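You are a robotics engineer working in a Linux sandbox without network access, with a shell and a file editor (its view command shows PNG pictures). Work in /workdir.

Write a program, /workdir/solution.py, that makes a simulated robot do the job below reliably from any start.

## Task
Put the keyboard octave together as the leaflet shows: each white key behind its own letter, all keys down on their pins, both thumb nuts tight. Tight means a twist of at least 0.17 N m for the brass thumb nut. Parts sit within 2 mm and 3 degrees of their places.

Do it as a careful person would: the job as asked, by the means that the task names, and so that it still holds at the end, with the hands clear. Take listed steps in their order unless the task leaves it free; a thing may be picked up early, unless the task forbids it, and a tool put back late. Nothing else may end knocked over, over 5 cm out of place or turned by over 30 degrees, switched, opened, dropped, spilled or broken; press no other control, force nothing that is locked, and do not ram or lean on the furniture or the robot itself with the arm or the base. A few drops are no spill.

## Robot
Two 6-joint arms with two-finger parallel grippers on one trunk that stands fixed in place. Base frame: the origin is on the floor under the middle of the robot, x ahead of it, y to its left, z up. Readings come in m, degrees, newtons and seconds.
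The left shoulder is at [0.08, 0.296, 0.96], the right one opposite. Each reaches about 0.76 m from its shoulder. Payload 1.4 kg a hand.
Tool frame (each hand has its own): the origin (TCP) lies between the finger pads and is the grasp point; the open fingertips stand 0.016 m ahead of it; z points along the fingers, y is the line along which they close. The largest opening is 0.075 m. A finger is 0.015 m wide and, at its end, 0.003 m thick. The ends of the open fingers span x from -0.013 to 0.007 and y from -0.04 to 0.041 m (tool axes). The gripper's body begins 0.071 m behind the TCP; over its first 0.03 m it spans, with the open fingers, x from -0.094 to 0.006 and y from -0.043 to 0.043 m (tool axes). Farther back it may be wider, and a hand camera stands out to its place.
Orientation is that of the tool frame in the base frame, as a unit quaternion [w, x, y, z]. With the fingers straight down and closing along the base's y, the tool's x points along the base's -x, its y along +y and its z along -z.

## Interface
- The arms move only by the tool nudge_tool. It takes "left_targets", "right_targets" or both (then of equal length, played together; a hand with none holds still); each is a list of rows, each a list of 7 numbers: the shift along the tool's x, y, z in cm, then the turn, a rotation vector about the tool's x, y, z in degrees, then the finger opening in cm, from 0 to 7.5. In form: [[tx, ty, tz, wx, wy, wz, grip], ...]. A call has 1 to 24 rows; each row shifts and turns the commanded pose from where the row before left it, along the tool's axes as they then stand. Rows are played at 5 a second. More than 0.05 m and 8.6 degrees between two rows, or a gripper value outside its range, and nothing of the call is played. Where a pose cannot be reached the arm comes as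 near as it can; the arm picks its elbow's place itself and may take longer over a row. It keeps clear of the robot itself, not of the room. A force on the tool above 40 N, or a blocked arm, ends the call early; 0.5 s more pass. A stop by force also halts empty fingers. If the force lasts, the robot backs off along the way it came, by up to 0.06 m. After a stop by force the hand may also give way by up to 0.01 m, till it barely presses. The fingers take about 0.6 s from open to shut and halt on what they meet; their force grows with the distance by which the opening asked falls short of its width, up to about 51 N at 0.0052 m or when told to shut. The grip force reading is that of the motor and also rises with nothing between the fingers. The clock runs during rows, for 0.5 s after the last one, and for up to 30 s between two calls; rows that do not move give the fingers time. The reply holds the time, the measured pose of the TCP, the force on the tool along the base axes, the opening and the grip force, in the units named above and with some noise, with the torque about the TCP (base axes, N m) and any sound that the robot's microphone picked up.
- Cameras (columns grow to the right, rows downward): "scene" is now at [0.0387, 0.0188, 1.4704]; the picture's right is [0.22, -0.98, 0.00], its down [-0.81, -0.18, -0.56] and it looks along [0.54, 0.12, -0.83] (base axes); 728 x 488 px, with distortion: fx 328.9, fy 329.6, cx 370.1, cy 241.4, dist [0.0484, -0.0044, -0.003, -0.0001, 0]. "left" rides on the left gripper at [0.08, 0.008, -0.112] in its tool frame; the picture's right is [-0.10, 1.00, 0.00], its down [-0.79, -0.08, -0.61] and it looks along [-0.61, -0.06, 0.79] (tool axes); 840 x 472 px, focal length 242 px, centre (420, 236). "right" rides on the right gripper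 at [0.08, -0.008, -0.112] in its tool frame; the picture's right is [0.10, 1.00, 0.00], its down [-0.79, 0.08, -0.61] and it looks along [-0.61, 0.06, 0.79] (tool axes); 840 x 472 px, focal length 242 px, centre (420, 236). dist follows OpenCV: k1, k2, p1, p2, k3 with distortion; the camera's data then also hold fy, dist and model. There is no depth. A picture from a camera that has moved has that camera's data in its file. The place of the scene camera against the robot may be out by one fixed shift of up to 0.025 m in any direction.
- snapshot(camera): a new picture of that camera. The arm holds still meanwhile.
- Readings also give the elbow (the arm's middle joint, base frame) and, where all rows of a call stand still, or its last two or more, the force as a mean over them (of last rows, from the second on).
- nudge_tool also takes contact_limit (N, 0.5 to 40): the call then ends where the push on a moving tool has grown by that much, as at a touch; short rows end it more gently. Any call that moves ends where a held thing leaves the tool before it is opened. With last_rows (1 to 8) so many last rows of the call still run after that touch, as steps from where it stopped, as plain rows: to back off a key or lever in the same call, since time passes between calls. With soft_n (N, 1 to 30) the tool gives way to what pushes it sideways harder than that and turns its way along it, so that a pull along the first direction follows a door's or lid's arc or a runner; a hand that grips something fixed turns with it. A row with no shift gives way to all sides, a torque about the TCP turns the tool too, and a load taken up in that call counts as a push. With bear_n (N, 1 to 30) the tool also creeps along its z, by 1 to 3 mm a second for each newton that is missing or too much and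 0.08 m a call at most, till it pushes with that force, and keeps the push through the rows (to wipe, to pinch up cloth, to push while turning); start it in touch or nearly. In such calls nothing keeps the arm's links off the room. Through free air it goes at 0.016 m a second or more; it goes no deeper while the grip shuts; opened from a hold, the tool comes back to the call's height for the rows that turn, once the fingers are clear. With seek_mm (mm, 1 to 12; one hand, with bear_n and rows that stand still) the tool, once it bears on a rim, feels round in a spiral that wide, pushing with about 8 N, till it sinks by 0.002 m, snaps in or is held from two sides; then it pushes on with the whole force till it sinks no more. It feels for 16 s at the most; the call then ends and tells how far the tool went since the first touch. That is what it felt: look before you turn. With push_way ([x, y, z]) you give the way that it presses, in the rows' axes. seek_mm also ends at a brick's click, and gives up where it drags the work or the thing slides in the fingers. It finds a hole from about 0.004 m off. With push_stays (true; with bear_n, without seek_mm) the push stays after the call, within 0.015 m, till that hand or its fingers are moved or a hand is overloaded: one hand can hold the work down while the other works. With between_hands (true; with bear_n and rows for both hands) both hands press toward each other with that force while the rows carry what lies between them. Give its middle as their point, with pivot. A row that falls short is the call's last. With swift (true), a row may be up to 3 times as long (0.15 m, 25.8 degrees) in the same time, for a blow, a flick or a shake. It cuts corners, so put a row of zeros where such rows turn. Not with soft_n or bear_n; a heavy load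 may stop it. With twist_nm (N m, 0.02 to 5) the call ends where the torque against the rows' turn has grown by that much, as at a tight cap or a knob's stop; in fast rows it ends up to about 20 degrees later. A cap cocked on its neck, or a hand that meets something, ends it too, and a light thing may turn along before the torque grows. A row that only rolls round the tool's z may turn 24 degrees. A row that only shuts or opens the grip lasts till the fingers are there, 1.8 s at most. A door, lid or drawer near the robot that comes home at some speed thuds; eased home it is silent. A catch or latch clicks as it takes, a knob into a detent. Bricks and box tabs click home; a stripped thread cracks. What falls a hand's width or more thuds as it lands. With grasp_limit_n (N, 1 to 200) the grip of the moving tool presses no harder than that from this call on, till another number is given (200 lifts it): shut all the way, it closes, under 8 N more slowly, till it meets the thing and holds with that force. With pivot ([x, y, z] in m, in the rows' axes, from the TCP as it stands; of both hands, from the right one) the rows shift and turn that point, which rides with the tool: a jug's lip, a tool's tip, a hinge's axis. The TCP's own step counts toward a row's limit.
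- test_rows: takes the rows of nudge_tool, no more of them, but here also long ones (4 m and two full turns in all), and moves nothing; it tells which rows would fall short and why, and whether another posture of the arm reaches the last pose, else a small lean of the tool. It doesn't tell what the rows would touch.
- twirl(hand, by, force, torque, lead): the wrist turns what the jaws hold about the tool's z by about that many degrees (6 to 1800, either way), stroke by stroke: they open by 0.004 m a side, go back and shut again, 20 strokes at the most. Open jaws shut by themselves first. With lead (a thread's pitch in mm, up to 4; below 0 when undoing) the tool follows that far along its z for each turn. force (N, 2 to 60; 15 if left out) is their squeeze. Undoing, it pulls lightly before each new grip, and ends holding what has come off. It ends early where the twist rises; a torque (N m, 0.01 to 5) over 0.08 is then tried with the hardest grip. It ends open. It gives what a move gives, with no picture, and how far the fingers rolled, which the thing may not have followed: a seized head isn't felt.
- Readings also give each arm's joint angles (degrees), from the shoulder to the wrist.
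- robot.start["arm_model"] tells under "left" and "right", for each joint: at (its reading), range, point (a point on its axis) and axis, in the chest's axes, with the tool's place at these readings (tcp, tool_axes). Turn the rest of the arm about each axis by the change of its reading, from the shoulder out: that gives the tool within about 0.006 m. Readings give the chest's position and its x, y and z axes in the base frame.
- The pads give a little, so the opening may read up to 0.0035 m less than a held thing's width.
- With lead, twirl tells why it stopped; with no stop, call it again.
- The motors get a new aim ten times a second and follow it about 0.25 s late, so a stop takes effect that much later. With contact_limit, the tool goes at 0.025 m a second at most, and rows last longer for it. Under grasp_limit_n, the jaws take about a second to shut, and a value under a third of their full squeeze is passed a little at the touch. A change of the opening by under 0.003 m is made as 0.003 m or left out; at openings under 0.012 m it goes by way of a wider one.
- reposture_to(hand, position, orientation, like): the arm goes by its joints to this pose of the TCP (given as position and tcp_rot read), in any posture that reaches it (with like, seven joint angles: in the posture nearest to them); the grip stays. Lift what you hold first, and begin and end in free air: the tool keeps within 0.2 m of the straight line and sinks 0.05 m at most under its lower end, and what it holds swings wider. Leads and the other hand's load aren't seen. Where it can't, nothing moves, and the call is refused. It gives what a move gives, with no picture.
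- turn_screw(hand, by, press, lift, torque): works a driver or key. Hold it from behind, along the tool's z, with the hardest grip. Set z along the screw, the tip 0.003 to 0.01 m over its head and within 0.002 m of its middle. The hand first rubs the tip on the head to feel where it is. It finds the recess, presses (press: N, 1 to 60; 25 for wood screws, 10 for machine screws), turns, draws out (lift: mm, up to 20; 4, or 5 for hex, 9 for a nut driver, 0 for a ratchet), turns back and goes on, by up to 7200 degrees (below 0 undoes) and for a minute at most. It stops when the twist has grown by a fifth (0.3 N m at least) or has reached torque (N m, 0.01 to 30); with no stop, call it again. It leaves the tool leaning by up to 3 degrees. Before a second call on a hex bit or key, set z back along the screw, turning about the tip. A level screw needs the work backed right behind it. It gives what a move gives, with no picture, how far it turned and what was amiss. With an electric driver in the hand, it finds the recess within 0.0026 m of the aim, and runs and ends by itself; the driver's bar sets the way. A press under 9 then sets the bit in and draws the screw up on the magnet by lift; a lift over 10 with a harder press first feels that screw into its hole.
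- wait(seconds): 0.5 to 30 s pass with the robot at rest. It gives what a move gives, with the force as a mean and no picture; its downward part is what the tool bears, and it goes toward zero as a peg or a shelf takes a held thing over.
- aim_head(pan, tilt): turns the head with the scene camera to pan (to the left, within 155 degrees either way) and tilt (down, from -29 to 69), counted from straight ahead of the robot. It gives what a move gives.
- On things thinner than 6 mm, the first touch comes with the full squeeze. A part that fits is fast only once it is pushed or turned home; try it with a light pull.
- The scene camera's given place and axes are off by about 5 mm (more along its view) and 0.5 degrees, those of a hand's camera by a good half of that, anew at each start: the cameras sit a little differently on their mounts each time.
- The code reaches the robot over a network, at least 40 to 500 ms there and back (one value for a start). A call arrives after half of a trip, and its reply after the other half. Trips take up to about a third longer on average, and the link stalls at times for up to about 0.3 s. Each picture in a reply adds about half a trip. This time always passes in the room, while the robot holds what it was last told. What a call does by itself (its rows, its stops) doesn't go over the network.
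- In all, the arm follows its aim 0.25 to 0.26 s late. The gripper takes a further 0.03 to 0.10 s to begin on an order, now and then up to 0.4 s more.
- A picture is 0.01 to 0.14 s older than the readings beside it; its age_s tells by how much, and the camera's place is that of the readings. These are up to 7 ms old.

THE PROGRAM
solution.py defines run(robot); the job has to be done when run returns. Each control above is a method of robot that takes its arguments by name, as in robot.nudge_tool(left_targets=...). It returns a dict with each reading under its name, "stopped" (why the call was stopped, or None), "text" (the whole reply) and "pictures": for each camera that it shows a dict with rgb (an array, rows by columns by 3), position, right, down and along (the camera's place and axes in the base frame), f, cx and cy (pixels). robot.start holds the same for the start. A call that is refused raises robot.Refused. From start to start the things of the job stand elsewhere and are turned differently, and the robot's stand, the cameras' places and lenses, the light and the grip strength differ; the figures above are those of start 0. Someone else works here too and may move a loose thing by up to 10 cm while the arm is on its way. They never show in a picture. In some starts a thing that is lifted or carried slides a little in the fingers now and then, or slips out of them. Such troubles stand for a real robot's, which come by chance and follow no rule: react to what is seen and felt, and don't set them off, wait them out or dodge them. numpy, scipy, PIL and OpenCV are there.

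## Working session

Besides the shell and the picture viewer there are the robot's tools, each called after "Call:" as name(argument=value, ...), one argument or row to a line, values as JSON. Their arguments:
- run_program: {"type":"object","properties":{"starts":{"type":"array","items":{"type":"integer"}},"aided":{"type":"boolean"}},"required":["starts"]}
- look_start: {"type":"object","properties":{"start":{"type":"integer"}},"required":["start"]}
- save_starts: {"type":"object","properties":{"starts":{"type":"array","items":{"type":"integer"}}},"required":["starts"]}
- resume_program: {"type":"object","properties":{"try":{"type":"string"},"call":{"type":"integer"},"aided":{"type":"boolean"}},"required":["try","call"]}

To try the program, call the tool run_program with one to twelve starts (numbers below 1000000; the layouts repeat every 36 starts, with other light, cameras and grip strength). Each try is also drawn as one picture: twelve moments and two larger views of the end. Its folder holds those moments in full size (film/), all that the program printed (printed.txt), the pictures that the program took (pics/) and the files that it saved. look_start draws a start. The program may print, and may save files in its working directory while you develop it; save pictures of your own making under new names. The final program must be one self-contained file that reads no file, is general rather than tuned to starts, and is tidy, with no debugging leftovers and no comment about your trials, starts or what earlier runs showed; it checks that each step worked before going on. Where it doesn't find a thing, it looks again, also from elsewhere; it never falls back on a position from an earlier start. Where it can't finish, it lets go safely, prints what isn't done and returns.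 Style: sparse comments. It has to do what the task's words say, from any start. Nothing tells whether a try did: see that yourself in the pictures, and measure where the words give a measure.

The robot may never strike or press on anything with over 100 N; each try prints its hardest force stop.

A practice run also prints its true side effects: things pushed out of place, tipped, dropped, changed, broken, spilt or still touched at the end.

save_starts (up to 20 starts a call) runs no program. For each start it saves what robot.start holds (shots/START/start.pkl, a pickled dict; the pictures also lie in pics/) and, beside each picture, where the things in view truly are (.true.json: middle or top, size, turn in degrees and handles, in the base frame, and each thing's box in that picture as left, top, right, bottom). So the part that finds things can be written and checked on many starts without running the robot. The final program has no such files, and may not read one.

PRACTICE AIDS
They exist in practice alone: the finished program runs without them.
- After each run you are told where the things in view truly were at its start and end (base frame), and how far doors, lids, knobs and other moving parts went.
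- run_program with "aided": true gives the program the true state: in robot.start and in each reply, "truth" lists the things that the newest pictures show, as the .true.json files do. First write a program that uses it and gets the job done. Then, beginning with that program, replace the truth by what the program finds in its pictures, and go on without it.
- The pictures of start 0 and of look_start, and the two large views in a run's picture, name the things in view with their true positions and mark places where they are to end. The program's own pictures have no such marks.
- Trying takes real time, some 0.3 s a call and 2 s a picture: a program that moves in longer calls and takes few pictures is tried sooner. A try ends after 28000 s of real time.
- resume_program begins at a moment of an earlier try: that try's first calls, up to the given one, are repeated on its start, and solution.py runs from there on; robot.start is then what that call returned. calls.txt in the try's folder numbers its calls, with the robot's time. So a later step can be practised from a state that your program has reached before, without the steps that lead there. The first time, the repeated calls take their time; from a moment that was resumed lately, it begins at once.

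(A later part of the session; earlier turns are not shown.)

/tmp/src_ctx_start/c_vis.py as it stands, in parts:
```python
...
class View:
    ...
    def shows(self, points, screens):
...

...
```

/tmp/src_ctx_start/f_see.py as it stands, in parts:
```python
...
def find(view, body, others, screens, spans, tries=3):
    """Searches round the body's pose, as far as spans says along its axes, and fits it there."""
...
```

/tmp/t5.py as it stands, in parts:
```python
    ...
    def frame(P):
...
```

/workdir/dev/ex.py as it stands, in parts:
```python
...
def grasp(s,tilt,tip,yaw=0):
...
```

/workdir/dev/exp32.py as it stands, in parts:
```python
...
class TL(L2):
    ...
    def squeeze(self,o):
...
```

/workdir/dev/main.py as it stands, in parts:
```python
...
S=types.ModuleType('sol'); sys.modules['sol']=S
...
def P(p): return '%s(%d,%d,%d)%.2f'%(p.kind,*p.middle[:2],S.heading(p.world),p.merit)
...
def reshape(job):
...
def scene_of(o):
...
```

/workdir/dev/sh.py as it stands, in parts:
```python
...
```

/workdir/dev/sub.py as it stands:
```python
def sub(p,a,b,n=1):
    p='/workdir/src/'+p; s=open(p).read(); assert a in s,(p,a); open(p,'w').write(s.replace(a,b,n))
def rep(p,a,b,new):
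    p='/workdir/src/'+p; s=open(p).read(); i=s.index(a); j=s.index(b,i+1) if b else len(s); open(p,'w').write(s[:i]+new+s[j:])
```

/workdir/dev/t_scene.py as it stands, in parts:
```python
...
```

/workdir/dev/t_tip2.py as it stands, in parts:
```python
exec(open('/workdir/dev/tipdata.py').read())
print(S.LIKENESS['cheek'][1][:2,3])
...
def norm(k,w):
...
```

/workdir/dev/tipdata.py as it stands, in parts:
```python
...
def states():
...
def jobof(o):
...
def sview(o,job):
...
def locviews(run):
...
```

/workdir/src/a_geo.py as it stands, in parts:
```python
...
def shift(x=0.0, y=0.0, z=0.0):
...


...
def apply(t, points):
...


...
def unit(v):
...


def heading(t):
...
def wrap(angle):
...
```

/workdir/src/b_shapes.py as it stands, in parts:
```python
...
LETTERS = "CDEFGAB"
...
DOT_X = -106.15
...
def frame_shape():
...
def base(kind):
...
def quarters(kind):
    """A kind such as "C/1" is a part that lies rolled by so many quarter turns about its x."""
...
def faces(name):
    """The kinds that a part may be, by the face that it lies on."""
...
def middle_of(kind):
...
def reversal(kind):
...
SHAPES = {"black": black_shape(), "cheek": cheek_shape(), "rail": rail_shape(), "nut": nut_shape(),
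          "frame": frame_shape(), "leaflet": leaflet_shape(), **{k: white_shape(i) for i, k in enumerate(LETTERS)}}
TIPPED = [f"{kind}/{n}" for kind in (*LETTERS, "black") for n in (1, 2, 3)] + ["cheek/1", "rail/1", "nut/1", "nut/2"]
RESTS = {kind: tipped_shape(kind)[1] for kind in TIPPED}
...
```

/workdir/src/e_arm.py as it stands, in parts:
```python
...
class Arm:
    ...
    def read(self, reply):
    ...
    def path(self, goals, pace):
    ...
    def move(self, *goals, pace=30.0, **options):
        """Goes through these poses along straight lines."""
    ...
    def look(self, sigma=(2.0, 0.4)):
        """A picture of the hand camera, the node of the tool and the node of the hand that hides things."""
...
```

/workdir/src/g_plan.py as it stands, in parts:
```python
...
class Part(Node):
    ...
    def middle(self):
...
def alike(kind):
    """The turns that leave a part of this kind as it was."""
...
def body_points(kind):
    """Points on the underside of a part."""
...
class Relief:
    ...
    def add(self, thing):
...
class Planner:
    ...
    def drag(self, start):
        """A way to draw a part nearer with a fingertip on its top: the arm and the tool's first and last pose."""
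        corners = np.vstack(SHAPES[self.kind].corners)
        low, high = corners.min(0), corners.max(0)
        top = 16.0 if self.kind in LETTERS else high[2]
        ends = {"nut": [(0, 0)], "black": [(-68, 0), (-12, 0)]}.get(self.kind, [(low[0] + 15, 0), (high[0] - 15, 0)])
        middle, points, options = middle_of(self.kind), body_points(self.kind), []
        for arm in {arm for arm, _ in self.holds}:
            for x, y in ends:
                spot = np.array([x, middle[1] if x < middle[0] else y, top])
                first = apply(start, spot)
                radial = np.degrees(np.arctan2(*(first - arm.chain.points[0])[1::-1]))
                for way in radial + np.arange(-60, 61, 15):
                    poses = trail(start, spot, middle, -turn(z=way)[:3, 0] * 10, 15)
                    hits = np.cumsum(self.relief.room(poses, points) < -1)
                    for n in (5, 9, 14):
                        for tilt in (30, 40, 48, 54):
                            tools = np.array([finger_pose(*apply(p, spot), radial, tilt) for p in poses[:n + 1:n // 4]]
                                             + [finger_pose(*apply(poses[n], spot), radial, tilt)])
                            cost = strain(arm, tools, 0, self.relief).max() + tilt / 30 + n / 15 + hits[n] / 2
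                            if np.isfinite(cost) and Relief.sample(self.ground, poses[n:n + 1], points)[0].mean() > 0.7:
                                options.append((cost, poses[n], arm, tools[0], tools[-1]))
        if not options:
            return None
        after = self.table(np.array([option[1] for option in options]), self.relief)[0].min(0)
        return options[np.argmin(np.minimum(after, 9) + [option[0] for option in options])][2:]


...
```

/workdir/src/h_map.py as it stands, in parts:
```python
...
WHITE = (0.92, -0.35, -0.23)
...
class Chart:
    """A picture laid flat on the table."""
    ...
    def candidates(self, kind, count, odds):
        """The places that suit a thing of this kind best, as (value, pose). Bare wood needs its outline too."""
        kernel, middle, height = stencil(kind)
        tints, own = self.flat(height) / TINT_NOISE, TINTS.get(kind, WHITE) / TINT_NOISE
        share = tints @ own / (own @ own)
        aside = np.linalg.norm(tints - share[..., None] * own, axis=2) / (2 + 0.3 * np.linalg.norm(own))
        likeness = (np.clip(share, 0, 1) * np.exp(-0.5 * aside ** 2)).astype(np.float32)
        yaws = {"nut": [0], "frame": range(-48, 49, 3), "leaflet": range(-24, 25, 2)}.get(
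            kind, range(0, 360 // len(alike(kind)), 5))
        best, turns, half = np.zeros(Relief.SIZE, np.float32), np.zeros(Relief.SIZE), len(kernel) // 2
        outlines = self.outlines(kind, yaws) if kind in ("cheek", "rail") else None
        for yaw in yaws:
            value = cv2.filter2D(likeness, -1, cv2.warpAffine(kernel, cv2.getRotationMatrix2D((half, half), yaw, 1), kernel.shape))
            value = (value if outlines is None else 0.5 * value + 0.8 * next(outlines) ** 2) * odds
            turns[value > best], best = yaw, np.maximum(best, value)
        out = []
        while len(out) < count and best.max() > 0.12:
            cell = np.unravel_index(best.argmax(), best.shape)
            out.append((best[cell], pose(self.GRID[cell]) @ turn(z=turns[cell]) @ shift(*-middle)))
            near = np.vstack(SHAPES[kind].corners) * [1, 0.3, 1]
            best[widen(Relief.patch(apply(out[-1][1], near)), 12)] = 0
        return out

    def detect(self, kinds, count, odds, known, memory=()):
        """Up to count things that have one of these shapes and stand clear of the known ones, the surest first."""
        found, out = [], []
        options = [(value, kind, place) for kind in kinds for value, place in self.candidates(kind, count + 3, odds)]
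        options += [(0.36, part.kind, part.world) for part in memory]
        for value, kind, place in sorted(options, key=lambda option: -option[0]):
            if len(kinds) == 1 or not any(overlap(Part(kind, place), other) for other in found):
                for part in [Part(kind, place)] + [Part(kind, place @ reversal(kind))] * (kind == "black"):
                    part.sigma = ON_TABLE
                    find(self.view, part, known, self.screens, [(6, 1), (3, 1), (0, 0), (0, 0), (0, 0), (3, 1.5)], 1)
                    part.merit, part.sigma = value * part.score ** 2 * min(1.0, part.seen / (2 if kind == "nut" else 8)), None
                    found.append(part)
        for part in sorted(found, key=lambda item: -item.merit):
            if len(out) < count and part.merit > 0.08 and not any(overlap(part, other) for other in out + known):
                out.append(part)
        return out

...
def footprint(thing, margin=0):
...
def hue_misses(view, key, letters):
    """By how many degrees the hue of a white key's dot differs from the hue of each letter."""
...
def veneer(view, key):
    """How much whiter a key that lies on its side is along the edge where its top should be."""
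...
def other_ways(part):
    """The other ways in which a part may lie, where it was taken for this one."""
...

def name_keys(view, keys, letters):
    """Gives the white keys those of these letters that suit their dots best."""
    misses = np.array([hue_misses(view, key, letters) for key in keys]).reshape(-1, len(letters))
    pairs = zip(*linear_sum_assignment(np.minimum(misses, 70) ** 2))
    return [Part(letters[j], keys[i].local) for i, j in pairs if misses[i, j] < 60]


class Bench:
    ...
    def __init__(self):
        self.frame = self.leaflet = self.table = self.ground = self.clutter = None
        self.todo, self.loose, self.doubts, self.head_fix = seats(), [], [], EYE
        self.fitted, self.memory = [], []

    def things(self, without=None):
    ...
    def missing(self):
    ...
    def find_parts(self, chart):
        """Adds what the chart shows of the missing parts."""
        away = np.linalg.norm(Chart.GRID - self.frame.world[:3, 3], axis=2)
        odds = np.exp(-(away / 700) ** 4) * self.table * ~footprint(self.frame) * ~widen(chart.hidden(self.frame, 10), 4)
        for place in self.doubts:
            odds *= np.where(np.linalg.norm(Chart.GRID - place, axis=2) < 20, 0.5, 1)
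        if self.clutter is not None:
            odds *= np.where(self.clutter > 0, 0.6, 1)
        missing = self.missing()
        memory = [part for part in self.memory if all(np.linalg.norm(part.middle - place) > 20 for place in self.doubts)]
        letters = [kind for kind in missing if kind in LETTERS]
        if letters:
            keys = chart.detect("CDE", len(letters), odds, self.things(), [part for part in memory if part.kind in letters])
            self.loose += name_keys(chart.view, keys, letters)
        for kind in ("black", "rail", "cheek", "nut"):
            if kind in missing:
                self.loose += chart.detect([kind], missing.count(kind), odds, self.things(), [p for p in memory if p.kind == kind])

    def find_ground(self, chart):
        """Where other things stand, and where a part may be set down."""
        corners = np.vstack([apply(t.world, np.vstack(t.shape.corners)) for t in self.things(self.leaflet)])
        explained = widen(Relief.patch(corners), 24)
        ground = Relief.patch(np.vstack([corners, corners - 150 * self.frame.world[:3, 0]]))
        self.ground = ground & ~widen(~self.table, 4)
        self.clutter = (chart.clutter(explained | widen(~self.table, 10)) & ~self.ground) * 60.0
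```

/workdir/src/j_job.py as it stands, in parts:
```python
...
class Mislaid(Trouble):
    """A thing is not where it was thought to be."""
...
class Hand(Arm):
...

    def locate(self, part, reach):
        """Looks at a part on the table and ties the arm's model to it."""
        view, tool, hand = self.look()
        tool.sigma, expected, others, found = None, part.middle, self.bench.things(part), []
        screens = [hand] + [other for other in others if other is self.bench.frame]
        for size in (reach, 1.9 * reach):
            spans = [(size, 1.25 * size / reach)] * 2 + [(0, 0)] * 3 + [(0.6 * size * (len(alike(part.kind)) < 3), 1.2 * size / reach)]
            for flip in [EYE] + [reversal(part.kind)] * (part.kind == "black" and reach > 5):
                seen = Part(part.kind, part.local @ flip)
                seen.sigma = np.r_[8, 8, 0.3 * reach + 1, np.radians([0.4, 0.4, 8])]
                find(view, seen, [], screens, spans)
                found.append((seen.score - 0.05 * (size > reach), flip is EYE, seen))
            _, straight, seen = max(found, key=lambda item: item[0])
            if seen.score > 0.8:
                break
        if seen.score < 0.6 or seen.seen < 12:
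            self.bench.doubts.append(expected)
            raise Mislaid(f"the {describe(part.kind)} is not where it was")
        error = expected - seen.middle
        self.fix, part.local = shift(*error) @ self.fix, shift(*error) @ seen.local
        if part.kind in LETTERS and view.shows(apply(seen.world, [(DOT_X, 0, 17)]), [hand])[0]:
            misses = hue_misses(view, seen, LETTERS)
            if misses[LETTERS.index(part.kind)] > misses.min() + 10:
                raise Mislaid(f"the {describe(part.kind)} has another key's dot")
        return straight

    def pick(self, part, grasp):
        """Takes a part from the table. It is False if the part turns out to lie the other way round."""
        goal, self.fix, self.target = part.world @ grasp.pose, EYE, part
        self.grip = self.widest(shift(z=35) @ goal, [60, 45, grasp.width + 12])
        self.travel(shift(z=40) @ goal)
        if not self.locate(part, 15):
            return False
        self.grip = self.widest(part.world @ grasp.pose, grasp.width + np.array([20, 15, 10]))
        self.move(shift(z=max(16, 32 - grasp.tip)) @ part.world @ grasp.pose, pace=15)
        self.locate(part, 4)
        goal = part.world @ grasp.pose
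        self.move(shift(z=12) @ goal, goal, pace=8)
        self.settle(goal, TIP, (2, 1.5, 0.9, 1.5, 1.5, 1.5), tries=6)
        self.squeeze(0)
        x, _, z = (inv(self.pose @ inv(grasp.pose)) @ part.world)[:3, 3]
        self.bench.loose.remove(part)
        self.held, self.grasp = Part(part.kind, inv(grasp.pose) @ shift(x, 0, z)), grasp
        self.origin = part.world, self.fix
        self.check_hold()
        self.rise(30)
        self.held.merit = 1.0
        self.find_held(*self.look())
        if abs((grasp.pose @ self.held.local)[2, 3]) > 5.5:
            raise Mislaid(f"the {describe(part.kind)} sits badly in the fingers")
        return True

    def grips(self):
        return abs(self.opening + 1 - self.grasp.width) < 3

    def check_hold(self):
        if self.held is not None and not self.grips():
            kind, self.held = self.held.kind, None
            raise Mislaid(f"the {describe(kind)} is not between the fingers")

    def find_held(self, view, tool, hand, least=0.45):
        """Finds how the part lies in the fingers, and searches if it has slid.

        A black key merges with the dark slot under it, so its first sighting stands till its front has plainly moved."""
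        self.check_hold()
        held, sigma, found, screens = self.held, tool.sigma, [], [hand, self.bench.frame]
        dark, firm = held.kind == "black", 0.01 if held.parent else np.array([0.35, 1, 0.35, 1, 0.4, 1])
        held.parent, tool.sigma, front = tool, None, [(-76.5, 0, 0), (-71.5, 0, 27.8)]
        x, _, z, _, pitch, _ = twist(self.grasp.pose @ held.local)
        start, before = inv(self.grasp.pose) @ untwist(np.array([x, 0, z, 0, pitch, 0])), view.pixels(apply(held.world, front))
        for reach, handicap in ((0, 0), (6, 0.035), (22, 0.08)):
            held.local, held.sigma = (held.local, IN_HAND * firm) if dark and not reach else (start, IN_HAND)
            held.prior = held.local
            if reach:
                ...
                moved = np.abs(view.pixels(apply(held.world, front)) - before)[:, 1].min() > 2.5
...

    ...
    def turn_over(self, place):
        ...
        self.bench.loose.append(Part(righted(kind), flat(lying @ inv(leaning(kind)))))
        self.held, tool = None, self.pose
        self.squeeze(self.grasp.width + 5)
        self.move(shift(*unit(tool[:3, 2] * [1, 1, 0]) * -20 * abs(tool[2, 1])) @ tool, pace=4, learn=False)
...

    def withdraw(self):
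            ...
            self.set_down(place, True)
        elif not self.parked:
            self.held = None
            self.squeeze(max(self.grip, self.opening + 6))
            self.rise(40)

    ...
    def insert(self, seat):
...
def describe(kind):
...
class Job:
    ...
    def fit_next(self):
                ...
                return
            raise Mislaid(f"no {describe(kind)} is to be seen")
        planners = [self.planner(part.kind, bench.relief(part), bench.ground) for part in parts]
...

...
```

```bash
cd /workdir; python - <<'E'
import sys; sys.path.insert(0,'/workdir/dev')
from sub import *
sub('b_shapes.py','''TIPPED = [f"{kind}/{n}" for kind in (*LETTERS, "black") for n in (1, 2, 3)] + ["cheek/1", "rail/1", "nut/1", "nut/2"]''',
'''TIPPED = [f"{key}/{n}" for key in LETTERS for n in (1, 2, 3)] + ["black/1", "black/3", "cheek/1", "rail/1", "nut/1", "nut/2"]''')
rep('j_job.py','    def locate(','    def pick(','''    def locate(self, part, reach):
        """Looks at a part on the table and ties the arm's model to it. It is False if the part lies in another way."""
        view, tool, hand = self.look()
        tool.sigma, expected = None, part.middle
        seen, as_thought = recognise(view, part, reach, [hand, self.bench.frame])
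        if seen.score < 0.6 or seen.seen < 12:
            self.bench.doubts.append(expected)
            raise Mislaid(f"the {describe(part.kind)} is not where it was")
        error = shift(*expected - seen.middle)
        self.fix, part.local, part.kind, part.shape = error @ self.fix, error @ seen.local, seen.kind, seen.shape
        if part.kind in TIPPED:
            self.bench.fallen.add(base(part.kind))
        if part.kind in LETTERS and view.shows(apply(seen.world, [(DOT_X, 0, 17)]), [hand])[0]:
            misses = hue_misses(view, seen, LETTERS)
            if misses[LETTERS.index(part.kind)] > misses.min() + 10:
                raise Mislaid(f"the {describe(part.kind)} has another key's dot")
        return as_thought

''')
sub('j_job.py','It is False if the part turns out to lie the other way round.','It is False if the part turns out to lie in another way.')
sub('j_job.py','''        self.locate(part, 15)
        first = shift''','''        if not self.locate(part, 15):
            return
        first = shift''')
sub('j_job.py','''            kind, self.held = self.held.kind, None
''','''            kind, self.held = self.held.kind, None
            self.bench.fallen.add(base(kind))
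''')
sub('j_job.py','''            raise Mislaid(f"no {describe(kind)} is to be seen")''','''            bench.fallen.add(kind)
            raise Mislaid(f"no {describe(kind)} is to be seen")''')
sub('j_job.py','''        self.held, tool = None, self.pose
''','''        self.bench.fallen.add(base(kind))
        self.held, tool = None, self.pose
''')
sub('h_map.py','def name_keys(','''def recognise(view, part, reach, screens):
    """The part as a near view shows it, and whether it lies on the face and the way round that was thought."""
    found = []
    for size in (reach, 1.9 * reach):
        guesses = [Part(part.kind, part.local)]
        for seen in guesses:
            turning = (0.6 * size + 12 * (seen.kind == "nut/1")) * (len(alike(seen.kind)) < 3)
            seen.sigma = np.r_[8, 8, 0.3 * reach + 1, np.radians([0.4, 0.4, 8])]
            find(view, seen, [], screens, [(size, 1.25 * size / reach)] * 2 + [(0, 0)] * 3 + [(turning, max(turning / 7.5, 1.2))])
            first, value = seen is guesses[0], seen.score - 0.05 * (size > reach)
            if seen.kind in TIPPED:
                value += 0.05 * first - 0.12 - 0.01 * abs(seen.local[2, 3] - TABLE)
                if base(seen.kind) in LETTERS and quarters(seen.kind) != 2:
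                    value += 0.5 * min(veneer(view, seen), 0)
            found.append((value, first, seen))
            if first and reach > 5 and (seen.score < 0.85 or seen.kind in TIPPED or seen.kind == "black"):
                guesses += other_ways(part)
        _, first, seen = max(found, key=lambda item: item[0])
        if seen.score > 0.8:
            break
    return seen, first and abs(wrap(heading(inv(part.local) @ seen.local))) < 30 + 180 * (len(alike(seen.kind)) > 2)


def name_keys(''')
sub('h_map.py','TINTS.get(kind, WHITE)','TINTS.get(base(kind), WHITE)')
sub('h_map.py','''yaws = {"nut": [0], "frame"''','''yaws = {"nut": [0], "nut/2": [0], "nut/1": range(0, 360, 45), "frame"''')
sub('h_map.py','if kind in ("cheek", "rail") else None','if base(kind) in ("cheek", "rail") else None')
sub('h_map.py','''        found, out = [], []
        options = [(value''','''        found, out = [], []
        for thing in known:
            odds = odds * ~footprint(thing, 4)
        options = [(value''')
sub('h_map.py','if len(kinds) == 1 or not any(','if kind not in LETTERS or not any(')
sub('h_map.py','[Part(kind, place @ reversal(kind))] * (kind == "black")','[Part(kind, place @ reversal(kind))] * (base(kind) == "black")')
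sub('h_map.py','(2 if kind == "nut" else 8)','(2 if base(kind) == "nut" else 8)')
sub('h_map.py','self.fitted, self.memory = [], []','self.fitted, self.memory, self.fallen = [], [], set()')
rep('h_map.py','''        for kind in ("black", "rail", "cheek", "nut"):''','    def find_ground','''        for name in ("black", "rail", "cheek", "nut", *sorted(self.fallen.intersection(LETTERS))):
            kinds, count = faces(name)[name in LETTERS:] if name in self.fallen else [name], self.missing().count(name)
            if count:
                self.loose += chart.detect(kinds, count, odds, self.things(), [part for part in memory if part.kind in kinds])

''')
rep('g_plan.py','''        corners = np.vstack(SHAPES[self.kind].corners)
        low, high''','''                first = apply(start, spot)''','''        solids, middle = SHAPES[self.kind].corners, middle_of(self.kind)
        half = 0 if base(self.kind) == "nut" else np.ptp(np.vstack(solids)[:, 0]) / 2 - 15
        points, options = body_points(self.kind), []
        for arm in {arm for arm, _ in self.holds}:
            for x in (-68, -12) if self.kind == "black" else {middle[0] - half, middle[0] + half}:
                top = max((c for c in solids if c[:, 0].min() <= x <= c[:, 0].max()), key=lambda c: c[:, 2].max())
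                spot = np.array([x, top[:, 1].mean(), top[:, 2].max()])
''')
E
sed -n '/def drag/,/^def trail/p' src/g_plan.py
cat > dev/t_tip5.py <<'E'
exec(open('/workdir/dev/t_tip2.py').read().split('for s in (17')[0])
for run in sys.argv[1:]:
  n=0; low=[]
  for o in locviews(run):
    if not o['first']: continue
    v,tool,hand,fr=scene_of(o); k,w=norm(o['kind'],o['world']); n+=1
    for part in [S.Part(k,w)]+([S.other_ways(S.Part(k,w))[0]] if '/' in k else []):
        seen,ok=S.recognise(v,part,15,[hand,fr]); d=S.wrap(S.heading(S.inv(w)@seen.local))
        if seen.kind!=k or (abs(d)>20 and len(S.alike(k))==1) or '/' in k or seen.score<0.85: print(run,o['n'],k,'guess',part.kind,'->',seen.kind,'%.2f'%seen.score,round(d),ok,'BAD'*(seen.kind!=k),flush=True)
  print(run,n,'views')
E
(python dev/t_tip5.py 32.17 32.20 32.12 32.15 31.11 31.12 31.13 31.14 > /tmp/o1 2>&1 &
python dev/t_tip5.py 31.15 31.16 31.17 31.18 31.19 31.20 31.21 30.1 30.2 30.4 30.6 30.8 30.9 30.10 > /tmp/o2 2>&1 ; wait); cat /tmp/o1 /tmp/o2
```

```text
    def drag(self, start):
        """A way to draw a part nearer with a fingertip on its top: the arm and the tool's first and last pose."""
        solids, middle = SHAPES[self.kind].corners, middle_of(self.kind)
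        half = 0 if base(self.kind) == "nut" else np.ptp(np.vstack(solids)[:, 0]) / 2 - 15
        points, options = body_points(self.kind), []
        for arm in {arm for arm, _ in self.holds}:
            for x in (-68, -12) if self.kind == "black" else {middle[0] - half, middle[0] + half}:
                top = max((c for c in solids if c[:, 0].min() <= x <= c[:, 0].max()), key=lambda c: c[:, 2].max())
                spot = np.array([x, top[:, 1].mean(), top[:, 2].max()])
                first = apply(start, spot)
                radial = np.degrees(np.arctan2(*(first - arm.chain.points[0])[1::-1]))
                for way in radial + np.arange(-60, 61, 15):
                    poses = trail(start, spot, middle, -turn(z=way)[:3, 0] * 10, 15)
                    hits = np.cumsum(self.relief.room(poses, points) < -1)
                    for n in (5, 9, 14):
                        for tilt in (30, 40, 48, 54):
                            tools = np.array([finger_pose(*apply(p, spot), radial, tilt) for p in poses[:n + 1:n // 4]]
                                             + [finger_pose(*apply(poses[n], spot), radial, tilt)])
                            cost = strain(arm, tools, 0, self.relief).max() + tilt / 30 + n / 15 + hits[n] / 2
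                            if np.isfinite(cost) and Relief.sample(self.ground, poses[n:n + 1], points)[0].mean() > 0.7:
                                options.append((cost, poses[n], arm, tools[0], tools[-1]))
        if not options:
            return None
        after = self.table(np.array([option[1] for option in options]), self.relief)[0].min(0)
        return options[np.argmin(np.minimum(after, 9) + [option[0] for option in options])][2:]


def trail(start, spot, middle, step, count):
[-120.6    0. ]
32.17 89 nut/1 guess nut/1 -> nut/1 0.95 -1 True 
32.17 89 nut/1 guess nut -> nut/1 0.95 -1 False 
32.17 109 nut/1 guess nut/1 -> nut/1 0.99 0 True 
32.17 109 nut/1 guess nut -> nut/1 0.98 1 False 
32.17 132 nut/2 guess nut/2 -> nut/2 0.95 0 True 
32.17 132 nut/2 guess nut -> nut/2 0.95 0 False 
32.17 156 nut/1 guess nut/1 -> nut/1 0.91 0 True 
32.17 156 nut/1 guess nut -> nut/1 0.90 0 False 
32.17 172 nut/1 guess nut/1 -> nut/1 0.96 -1 True 
32.17 172 nut/1 guess nut -> nut/1 0.97 2 False 
32.17 7 views
32.20 118 D/1 guess D/1 -> D/1 1.00 0 True 
32.20 118 D/1 guess D -> D/1 1.00 0 False 
32.20 139 D/2 guess D/2 -> D/2 0.91 0 True 
32.20 139 D/2 guess D -> D/2 1.00 0 False 
32.20 166 D/3 guess D/3 -> D/3 0.96 0 True 
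32.20 166 D/3 guess D -> D/3 0.93 0 False 
32.20 216 cheek/1 guess cheek/1 -> cheek/1 0.98 0 True 
32.20 216 cheek/1 guess cheek -> cheek/1 0.98 0 False 
32.20 7 views
32.12 81 rail/1 guess rail/1 -> rail/1 1.00 0 True 
32.12 81 rail/1 guess rail -> rail/1 1.00 0 False 
32.12 127 rail/1 guess rail/1 -> rail/1 0.98 0 True 
32.12 127 rail/1 guess rail -> rail/1 0.98 0 False 
32.12 8 views
32.15 118 G/3 guess G/3 -> G/3 0.99 0 True 
32.15 118 G/3 guess G -> G/3 0.99 0 False 
32.15 142 G/2 guess G/2 -> G/2 0.89 0 True 
32.15 142 G/2 guess G -> G/2 0.99 0 False 
32.15 167 G/1 guess G/1 -> G/1 0.97 0 True 
32.15 167 G/1 guess G -> G/1 0.97 0 False 
32.15 214 cheek/1 guess cheek/1 -> cheek/1 0.89 0 True 
32.15 214 cheek/1 guess cheek -> cheek/1 0.88 0 False 
32.15 263 nut/1 guess nut/1 -> nut/1 1.00 0 True 
32.15 263 nut/1 guess nut -> nut/1 1.00 2 False 
32.15 308 black/1 guess black/1 -> black/1 0.94 0 True 
32.15 308 black/1 guess black -> black/1 0.94 0 False 
32.15 11 views
31.11 7 views
31.12 18 views
31.13 18 views
31.14 940 nut guess nut -> nut/1 0.98 168 False BAD
31.14 948 nut guess nut -> nut/1 0.94 169 False BAD
31.14 960 nut guess nut -> nut/1 0.97 -179 False BAD
31.14 975 nut guess nut -> nut/1 0.99 180 False BAD
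31.14 983 nut guess nut -> nut/1 0.99 179 False BAD
31.14 996 nut guess nut -> nut/1 0.95 179 False BAD
31.14 1010 nut guess nut -> nut/1 0.97 180 False BAD
31.14 1023 nut guess nut -> nut/1 0.97 180 False BAD
31.14 27 views
[-120.6    0. ]
31.15 173 E guess E -> E/2 0.58 0 False BAD
31.15 514 cheek guess cheek -> cheek 0.82 0 True 
31.15 522 cheek guess cheek -> cheek 0.77 0 True 
31.15 22 views
31.16 650 cheek guess cheek -> cheek 0.83 0 True 
31.16 670 cheek guess cheek -> cheek 0.82 0 True 
31.16 22 views
31.17 331 black guess black -> black 0.76 0 True 
31.17 18 views
31.18 601 cheek guess cheek -> cheek 0.47 1 True 
31.18 21 views
31.19 637 black guess black -> black 0.82 0 True 
31.19 826 cheek guess cheek -> cheek 0.84 0 True 
31.19 1146 rail guess rail -> rail 0.84 0 True 
31.19 20 views
31.20 600 cheek guess cheek -> cheek 0.58 0 True 
31.20 900 nut guess nut -> nut/1 0.41 -143 False BAD
31.20 20 views
31.21 335 black guess black -> black 0.79 0 True 
31.21 390 black guess black -> black 0.80 0 True 
31.21 23 views
30.1 1491 nut guess nut -> nut/1 0.59 -96 False BAD
30.1 1499 nut guess nut -> nut/1 0.48 159 False BAD
30.1 1507 nut guess nut -> nut/1 0.63 160 False BAD
30.1 27 views
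30.2 553 cheek guess cheek -> cheek/1 0.32 0 False BAD
30.2 20 views
30.4 22 views
30.6 14 views
30.8 327 black guess black -> black 0.77 0 True 
30.8 924 cheek guess cheek -> cheek 0.79 0 True 
30.8 22 views
30.9 20 views
30.10 1133 nut guess nut -> nut/1 0.67 167 False BAD
30.10 20 views
```

```bash
cd /workdir; python - <<'E'
import sys; sys.path.insert(0,'/workdir/dev')
from sub import *
sub('j_job.py','if seen.score < 0.6 or seen.seen < 12:','if seen.score < (0.75 if seen.kind in TIPPED else 0.6) or seen.seen < 12:')
E
python dev/sh.py 30.1 0.5 'd1491_loc*' 'd1507_loc*' '../030_start10/d1133_loc*' '../031_start15/d0173_loc*'
cat > dev/t_tip6.py <<'E'
exec(open('/workdir/dev/tipdata.py').read())
for i,o in enumerate(states()):
    if i%2!=int(sys.argv[1]): continue
    job=jobof(o); v=sview(o,job); ch=S.Chart(v); b=job.bench; name=S.base(o['kind']); b.fallen={name}; b.memory=[]; b.loose=[]; b.frame.shape=S.frame_shape(); t0=time.time()
    b.find_parts(ch); c=S.apply(o['world'],S.middle_of(o['kind'] if o['kind'] in S.SHAPES else name))
    print(i,o['kind'],o['truth'].get('tilt'),c[:2].round(),round(S.heading(o['world'])),'->',[P(p) for p in b.loose if S.base(p.kind)==name and (name!='black' or np.linalg.norm(p.middle-c)<60)],b.missing(),'%.0fs'%(time.time()-t0),flush=True)
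E
(python dev/t_tip6.py 0 > /tmp/o1 2>&1 & python dev/t_tip6.py 1 > /tmp/o2 2>&1; wait); sort -n /tmp/o1 /tmp/o2
```

```text
0 C/3 0 [438. 279.] 0 -> ['C(438,261,0)0.00'] [] 11s
1 nut/1 90 [ 569. -216.] -75 -> ['nut(580,-257,0)0.56', 'nut/2(572,-220,0)0.26'] [] 11s
2 nut/2 180 [308. 150.] -20 -> ['nut(581,-257,0)0.57', 'nut(304,137,0)0.43'] [] 11s
3 nut/1 90 [ 405. -347.] 0 -> ['nut(581,-257,0)0.56', 'nut/1(408,-355,0)0.42'] [] 11s
4 nut 0 [ 425. -364.] 0 -> ['nut(428,-369,0)0.61', 'nut(580,-257,0)0.57'] [] 11s
5 D/1 90 [535. 346.] -14 -> ['D(572,342,-18)0.00'] [] 11s
6 D/2 180 [535. 362.] 0 -> ['D(538,371,0)0.00'] [] 11s
7 D/3 90 [535. 346.] -14 -> ['D(566,347,-17)0.00'] [] 11s
8 D 0 [533. 362.] 0 -> ['D(537,370,0)0.00'] [] 11s
9 cheek/3 90 [ 502. -126.] 165 -> ['cheek(642,-274,115)0.64', 'cheek/1(486,-134,165)0.49'] [] 14s
10 cheek/2 152 [ 499. -136.] 165 -> ['cheek(642,-274,115)0.64', 'cheek(474,-128,165)0.52'] [] 14s
11 rail/3 90 [238. -46.] -74 -> ['rail/1(246,-42,104)0.57'] [] 14s
12 rail/2 162 [ 374. -165.] 165 -> ['rail(376,-168,164)0.80'] [] 15s
13 rail/1 90 [243.  13.] -106 -> ['rail/1(245,8,74)0.57'] [] 16s
14 rail 0 [275.  53.] -59 -> ['rail(280,47,120)0.71'] [] 16s
15 E/1 39 [503. 248.] -15 -> ['E(504,256,-14)0.00'] [] 13s
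16 G/3 90 [631. 295.] 0 -> ['G(778,-53,96)0.00'] [] 13s
17 G/2 180 [631. 295.] 0 -> ['G/2(629,289,0)0.48'] [] 19s
18 G/1 90 [603. 345.] 60 -> ['G(474,251,4)0.00'] [] 13s
19 G 0 [631. 295.] -1 -> ['G(628,285,1)0.00'] [] 13s
20 cheek/1 90 [ 630. -166.] -15 -> ['cheek/1(629,-171,164)0.56', 'cheek(642,-95,167)0.46'] [] 16s
21 cheek 0 [ 599. -282.] 30 -> ['cheek(600,-287,29)0.53', 'cheek(642,-95,167)0.47'] [] 16s
22 nut/1 90 [ 419. -312.] -150 -> ['nut(731,-157,0)0.52', 'nut/1(410,-318,-135)0.32'] [] 13s
23 nut 0 [ 393. -310.] 140 -> ['nut(383,-319,0)0.55', 'nut(731,-157,0)0.51'] [] 14s
24 black/1 90 [647.  74.] -14 -> ['black/1(645,69,-14)0.65'] [] 17s
25 black 49 [762. 196.] 90 -> [] [] 16s
```

View /tmp/a.png

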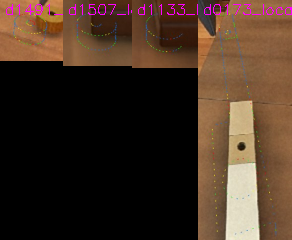

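```bash
cd /workdir; python - <<'E'
import sys; sys.path.insert(0,'/workdir/dev')
from sub import *
sub('h_map.py','if kind not in LETTERS or not any(','if base(kinds[0]) == base(kinds[-1]) or not any(')
sub('h_map.py','self.loose += name_keys(chart.view, keys, letters)','self.loose += [key for key in name_keys(chart.view, keys, letters) if key.kind not in self.fallen]')
sub('h_map.py','faces(name)[name in LETTERS:] if name','faces(name) if name')
sub('h_map.py','''                    part.merit, part.sigma = value * part.score ** 2 * min(1.0, part.seen / (2 if base(kind) == "nut" else 8)), None
''','''                    shown = min(1.0, part.seen / (2 if base(kind) == "nut" else 8))
                    part.merit, part.sigma = value * part.score ** 2 * shown * (0.85 if kind in TIPPED else 1.0), None
''')
E
sed -i "s/    if i%2!=int(sys.argv\[1\]): continue/    if i%2!=int(sys.argv[1]) or (sys.argv[2:] and o['kind'][0] not in sys.argv[2]): continue/" dev/t_tip6.py
(python dev/t_tip6.py 0 CDEG > /tmp/o1 2>&1 & python dev/t_tip6.py 1 CDEG > /tmp/o2 2>&1; wait); sort -n /tmp/o1 /tmp/o2; cat dev/scenes.py | head -30; grep -n "checkpoint\|RAISED\|survey=" runs/031_start11/trace.txt | cut -c1-150 | tail -22;  grep -n "checkpoint\|RAISED\|survey=" runs/031_start14/trace.txt | cut -c1-150 | tail -32 | head -12
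```

```text
0 C/3 0 [438. 279.] 0 -> ['C(438,261,0)0.45'] [] 18s
5 D/1 90 [535. 346.] -14 -> ['D/3(536,353,157)0.32'] [] 19s
6 D/2 180 [535. 362.] 0 -> ['D/2(539,371,0)0.42'] [] 20s
7 D/3 90 [535. 346.] -14 -> ['D/3(539,353,-15)0.44'] [] 21s
8 D 0 [533. 362.] 0 -> ['D(537,370,0)0.47'] [] 20s
15 E/1 39 [503. 248.] -15 -> ['E(504,256,-14)0.30'] [] 19s
16 G/3 90 [631. 295.] 0 -> ['G/3(631,291,0)0.45'] [] 20s
17 G/2 180 [631. 295.] 0 -> ['G/2(629,289,0)0.41'] [] 20s
18 G/1 90 [603. 345.] 60 -> ['G(474,250,6)0.69'] [] 20s
19 G 0 [631. 295.] -1 -> ['G(628,286,0)0.65'] [] 20s
exec(open('/workdir/dev/main.py').read())
from lib0 import load
LY=pickle.load(open('/workdir/dev/layouts.pkl','rb'))
def cases():
    out=[]
    for d in sorted(glob.glob('/workdir/runs/0[23][08]_start*')+glob.glob('/workdir/runs/03[1-9]_start*')):
        if '020_' in d or not os.path.exists(d+'/log.pkl'): continue
        L=load(d); p=[e[2]['pictures']['scene'] for e in L[1:] if 'scene' in e[2]['pictures']]
        if not p or 'arm_model' not in L[0][2]: continue
        st=dict(L[0][2]); st['pictures']={'scene':dict(p[0],rgb=cv2.imread(p[0]['file'])[:,:,::-1].copy())}
        out.append((os.path.basename(d),int(d.split('start')[1])%36,st))
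    return out
class R:
    def __init__(s,st): s.start=st; s.aims=0
    def snapshot(s,camera): return s.start
    def aim_head(s,**k): s.aims+=1
    def reposture_to(s,**k): return s.start
G.out=open('/dev/null','w')
def surveyed(st):
    job=S.Job(R(st))
    for h in job.hands: h.parked=True
    job.survey(); return job
1:   5   10  survey= frame [599.47 -51.71  -0.08] 0.94 F(482,129,-1)0.00 B(459,231,-3)0.00 G(676,180,0)0.00 A(660,110,-12)0.00 D(665,242,6)0.00 C(462,
3:  21   66  checkpoint 21 17
5:  36  106  checkpoint 36 17
17:  88  196  survey= frame [458.51 -48.95   2.73] 0.83 F(482,129,-1)0.00 B(459,231,-3)0.00 G(676,179,0)0.00 A(660,110,-14)0.00 D(665,242,6)0.00 C(462
18:  88  196  checkpoint 88 17
36: 121  261  checkpoint 121 16
67: 195  358  checkpoint 195 15
86: 230  407  checkpoint 230 14
104: 256  445  checkpoint 256 13
122: 289  493  checkpoint 289 12
129: 302  515   thread RAISED Stopped('the left arm stopped (stopped in row 10 (left hand): the held thing left the tool; the commanded pose is now th
130: 302  515  carry RAISED Stopped('the left arm stopped (stopped in row 10 (left hand): the held thing left the tool; the commanded pose is now the 
131: 312  554  survey= frame [457.66 -47.87   2.5 ] 0.88 B(459,231,-3)0.00 black(460,-302,3)0.37 black(457,-252,2)0.36 black(570,-337,-1)0.34 black(48
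134: 331  632  survey= frame [457.72 -47.83   2.49] 0.88 B(460,231,-3)0.00 black(460,-302,2)0.38 black(457,-252,2)0.34 black(487,-422,-7)0.33 black(57
137: 359  751  survey= frame [457.67 -47.86   2.58] 0.86 B(459,231,-3)0.00 black(460,-302,3)0.38 black(457,-252,2)0.36 black(570,-336,-1)0.34 black(48
140: 375  817  survey= frame [457.63 -47.84   2.5 ] 0.88 B(459,231,-3)0.00 black(460,-302,2)0.38 black(457,-252,1)0.35 black(487,-422,-8)0.33 black(57
143: 403  935  survey= frame [457.67 -47.77   2.46] 0.87 B(459,231,-3)0.00 black(460,-302,3)0.38 black(457,-252,2)0.35 black(487,-422,-8)0.34 black(57
146: 422 1013  survey= frame [457.68 -47.77   2.45] 0.88 B(460,231,-3)0.00 black(460,-302,3)0.39 black(457,-252,2)0.37 black(569,-336,-2)0.33 black(48
149: 441 1092  survey= frame [457.6  -47.83   2.51] 0.87 B(459,231,-4)0.00 black(460,-302,3)0.38 black(457,-252,2)0.34 black(487,-422,-8)0.33 black(57
152: 460 1172  survey= frame [457.67 -47.89   2.54] 0.88 B(460,231,-3)0.00 black(460,-302,3)0.35 black(457,-252,2)0.35 black(487,-422,-8)0.32 black(57
290: 673 1216  survey= frame [457.55  25.03  -0.56] 0.87 rail(596,-357,14)0.39 cheek(657,-263,139)0.51 nut(541,-298,0)0.58 nut(708,-230,0)0.49 missing
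316: 711 1287  checkpoint 711 3
373: 803 1493  checkpoint 803 2
421: 909 1761   stroke RAISED Stopped('the left arm stopped (stopped in row 5 (left hand): the torque grew by the amount asked; the commanded pose is 
426: 918 1778  survey= frame [457.71  25.37  -0.82] 0.86 nut(708,-230,0)0.49 missing []
427: 918 1778  checkpoint 918 1
432: 932 1805   pick RAISED Stopped('the right arm stopped (stopped in row 7 (right hand): the held thing left the tool; the commanded pose is now the
433: 932 1805  carry RAISED Stopped('the right arm stopped (stopped in row 7 (right hand): the held thing left the tool; the commanded pose is now the
434: 937 1818  survey= frame [457.71  25.36  -0.81] 0.86 nut(710,-216,0)0.14 missing []
437: 940 1826   pick RAISED Trouble("the right arm can't reach along its way")
438: 940 1826  carry RAISED Trouble("the right arm can't reach along its way")
439: 945 1840  survey= frame [457.71  25.36  -0.82] 0.87 nut(709,-216,1)0.14 missing []
```

```bash
cd /workdir; python - <<'E'
import sys; sys.path.insert(0,'/workdir/dev')
from sub import *
sub('h_map.py','''linear_sum_assignment(np.minimum(misses, 70) ** 2))''','''linear_sum_assignment((np.minimum(misses, 70) ** 2 - 70 ** 2) * np.array([[key.merit] for key in keys])))''')
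sub('h_map.py','''    misses = np.array([hue_misses(view, key, letters) for key in keys]).reshape(-1, len(letters))
    pairs = zip(*linear_sum_assignment((np.minimum(misses, 70) ** 2 - 70 ** 2) * np.array([[key.merit] for key in keys])))
''','''    misses = np.array([hue_misses(view, key, letters) for key in keys]).reshape(-1, len(letters))
    gains = (70 ** 2 - np.minimum(misses, 70) ** 2).T * [key.merit for key in keys]
    pairs = zip(*linear_sum_assignment(gains.T, maximize=True))
''')
rep('j_job.py','    def grips(self)','    def find_held','''    def grips(self):
        return abs(self.opening + 1 - self.grasp.width) < 3

    def lose(self):
        """Notes that the held part has left the fingers, and may lie on any face."""
        self.bench.fallen.add(base(self.held.kind))
        self.held = None

    def check_hold(self):
        if self.held is not None and not self.grips():
            name = describe(self.held.kind)
            self.lose()
            raise Mislaid(f"the {name} is not between the fingers")

''')
sub('j_job.py','''        self.bench.fallen.add(base(kind))
        self.held, tool = None, self.pose
        self.squeeze(self.grasp.width + 5)
        self.move(shift(*unit(tool''','''        tool = self.pose
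        self.lose()
        self.squeeze(self.grasp.width + 5)
        self.move(shift(*unit(tool''')
sub('j_job.py','''        elif not self.parked:
            self.held = None
''','''        elif not self.parked:
            if self.held is not None:
                self.lose()
''')
E
sed -i "s/    if i%2!=int(sys.argv\[1\]) or/    if i%2!=int(sys.argv[1]) or (sys.argv[3:] and str(i) not in sys.argv[3:]) or/" dev/t_tip6.py
python dev/t_tip6.py 0 G 18; sed -n 120,131p runs/031_start11/trace.txt | cut -c1-200; grep -A14 "truly\|true" runs/031_start11/printed.txt | head -5; python dev/t_scene.py runs 2>&1 | cut -c1-230 | head -30
```

```text
18 G/1 90 [603. 345.] 60 -> ['G/1(601,337,60)0.33'] [] 20s
 289  493   sight=  fr 0.93
 289  493  inspect= [ 0.07  0.05 -0.   -0.08 -0.02  0.06] 1.00
 289  493  checkpoint 289 12
 289  493  carry A(660,110,-14)0.00 left cost 2.0 tilt 42 at [-20.   0.   4.] -> None
 291  498    locate= 1.00/88 fix [-0.63 -0.96  0.77] yaw -12.2
 293  500    locate= 0.96/145 fix [-1.1  -1.01  0.04] yaw -12.2
 300  510   pick= open 11.0 score 0.93 in hand [-0.5   0.05  0.45  0.07  0.07  0.03]
 300  510   thread A
 301  514    STOPPED stopped in row 10 (left hand): the held thing left the tool; the commanded pose is now the measured one
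 302  515   thread RAISED Stopped('the left arm stopped (stopped in row 10 (left hand): the held thing left the tool; the commanded pose is now the measured one)')
 302  515  carry RAISED Stopped('the left arm stopped (stopped in row 10 (left hand): the held thing left the tool; the commanded pose is now the measured one)')
 312  554  survey= frame [457.66 -47.87   2.5 ] 0.88 B(459,231,-3)0.00 black(460,-302,3)0.37 black(457,-252,2)0.36 black(570,-337,-1)0.34 black(487,-422,-8)0.34 black(457,-219,0)0.28 rail(374,-313,89)
028_start1  | rail 0.60/0.99 next 0.11/0.64@752,-221 | cheek 0.50/0.91 0.45/1.00 next 0.12/0.67@433,321 | nut 0.53/0.97 0.48/0.99 next 0.18/0.60@491,-438 [] 18s
028_start2  | rail 0.64/0.99 | cheek 0.60/0.95 0.46/0.94 next 0.08/0.53@323,221 | nut 0.60/0.99 0.55/0.99 next 0.15/0.58@384,-547 [] 18s
028_start3  | rail 0.58/0.96 | cheek 0.54/0.96 0.49/0.83 | nut 0.58/0.98 0.40/0.85 next 0.13/0.53@472,-437 [] 17s
028_start4  | rail 0.67/0.99 next 0.10/0.57@531,147 | cheek 0.59/0.96 0.44/0.98 next 0.09/0.62@535,125 | nut 0.69/0.99 0.66/0.99 next 0.16/0.58@305,-382 [] 18s
030_start1  | rail 0.60/0.99 next 0.11/0.64@752,-221 | cheek 0.50/0.91 0.45/1.00 next 0.12/0.67@433,321 | nut 0.53/0.97 0.48/0.99 next 0.18/0.60@491,-438 [] 18s
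030_start10  | rail 0.70/0.96 next 0.12/0.59@592,-196 | cheek 0.60/0.98 0.48/0.92 | nut 0.58/0.98 0.41/0.90 next 0.11/0.46@420,-525 [] 17s
030_start2  | rail 0.64/0.99 next 0.08/0.54@397,-95 | cheek 0.60/0.95 0.46/0.94 next 0.09/0.55@323,221 | nut 0.60/0.99 0.55/0.99 next 0.11/0.49@384,-547 [] 16s
030_start4  | rail 0.67/0.99 next 0.10/0.57@531,147 | cheek 0.59/0.96 0.44/0.98 next 0.09/0.62@535,125 | nut 0.69/0.99 0.66/0.99 next 0.16/0.58@305,-382 [] 17s
030_start6  | rail 0.62/0.97 | cheek 0.59/0.98 0.48/0.93 next 0.08/0.56@939,236 | nut 0.54/1.00 0.52/0.96 next 0.11/0.66@573,-537 [] 18s
030_start7  | rail 0.62/0.94 | cheek 0.48/0.96 0.43/0.84 | nut 0.60/0.98 0.59/0.99 next 0.09/0.61@524,-495 [] 18s
030_start8  | rail 0.42/0.97 next 0.08/0.55@441,76 | cheek 0.53/0.92 0.50/0.96 next 0.10/0.55@362,-139 | nut 0.63/0.99 0.55/1.00 next 0.19/0.63@416,-390 [] 18s
030_start9  | rail 0.68/1.00 next 0.12/0.63@601,-78 | cheek 0.45/0.92 0.29/0.96 next 0.10/0.57@315,200 | nut 0.57/0.98 0.48/1.00 next 0.11/0.65@537,-487 [] 19s
031_start11  | rail 0.67/0.97 next 0.15/0.77@851,141 | cheek 0.50/0.96 0.35/0.84 next 0.11/0.61@423,206 | nut 0.61/0.98 0.44/0.87 next 0.10/0.67@650,-561 [] 18s
031_start12  | rail 0.64/0.98 | cheek 0.40/0.91 0.38/0.93 | nut 0.65/0.99 0.61/0.98 next 0.20/0.63@323,-548 [] 18s
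031_start13  | rail 0.63/0.91 next 0.09/0.57@465,222 | cheek 0.45/0.94 0.29/0.88 next 0.09/0.55@433,-200 | nut 0.55/0.97 0.51/0.97 next 0.10/0.64@660,-525 [] 18s
031_start14  | rail 0.67/0.99 next 0.09/0.65@750,-311 | cheek 0.57/0.97 0.52/0.96 next 0.15/0.64@996,259 | nut 0.60/0.99 0.52/1.00 next 0.10/0.47@452,-500 [] 17s
031_start15  | rail 0.60/0.98 | cheek 0.48/0.88 0.34/0.90 | nut 0.58/0.99 0.57/1.00 next 0.17/0.61@485,-439 [] 18s
031_start16  | rail 0.55/0.99 next 0.09/0.55@662,-219 | cheek 0.60/1.00 0.33/0.82 next 0.09/0.54@644,256 | nut 0.50/0.97 0.29/0.74 next 0.15/0.56@459,-448 [] 17s
031_start17  | rail 0.68/0.99 next 0.09/0.56@355,331 | cheek 0.47/0.95 0.45/0.99 next 0.09/0.58@811,-266 | nut 0.66/0.99 0.57/1.00 next 0.17/0.62@323,-498 [] 17s
031_start18  | rail 0.65/1.00 next 0.12/0.63@613,-136 | cheek 0.69/1.00 0.60/0.96 next 0.09/0.53@323,-89 | nut 0.65/0.99 0.61/0.99 next 0.18/0.61@376,-384 [] 17s
031_start19  | rail 0.49/0.97 | cheek 0.59/0.96 0.35/0.90 | nut 0.62/0.98 0.57/1.00 next 0.15/0.56@371,-633 [] 18s
031_start20  | rail 0.56/1.00 next 0.18/0.83@755,-107 | cheek 0.63/0.95 0.39/0.84 next 0.09/0.64@561,188 | nut 0.52/0.98 0.50/0.98 next 0.17/0.62@378,-465 [] 19s
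031_start21  | rail 0.67/0.96 next 0.10/0.51@452,295 | cheek 0.64/0.96 0.29/0.96 next 0.10/0.60@412,294 | nut 0.61/0.98 0.50/0.94 next 0.10/0.46@479,-468 [] 18s
032_start12  | rail 0.64/0.98 | cheek 0.40/0.91 0.38/0.93 | nut 0.65/0.99 0.61/0.98 next 0.20/0.63@323,-548 [] 19s
032_start14  | rail 0.66/0.99 | cheek 0.56/0.97 0.52/0.96 next 0.16/0.65@997,259 | nut 0.60/0.99 0.53/1.00 next 0.09/0.43@453,-499 [] 19s
032_start15  | rail 0.60/0.98 | cheek 0.48/0.88 0.34/0.90 | nut 0.58/0.99 0.57/1.00 next 0.20/0.66@485,-439 [] 19s
032_start17  | rail 0.68/0.98 next 0.10/0.58@355,330 | cheek 0.47/0.95 0.44/0.98 next 0.08/0.57@811,-266 | nut 0.66/0.99 0.57/1.00 next 0.19/0.66@323,-498 [] 19s
032_start18  | rail 0.64/1.00 next 0.13/0.66@613,-136 | cheek 0.68/1.00 0.62/0.96 | nut 0.65/0.99 0.62/0.99 next 0.16/0.58@377,-384 [] 17s
032_start19  | rail 0.49/0.98 | cheek 0.59/0.96 0.33/0.89 | nut 0.61/0.98 0.56/1.00 next 0.11/0.48@371,-633 [] 18s
032_start20  | rail 0.56/1.00 next 0.18/0.83@755,-107 | cheek 0.63/0.95 0.39/0.84 next 0.09/0.64@561,188 | nut 0.52/0.98 0.50/0.98 next 0.17/0.62@378,-465 [] 17s
```

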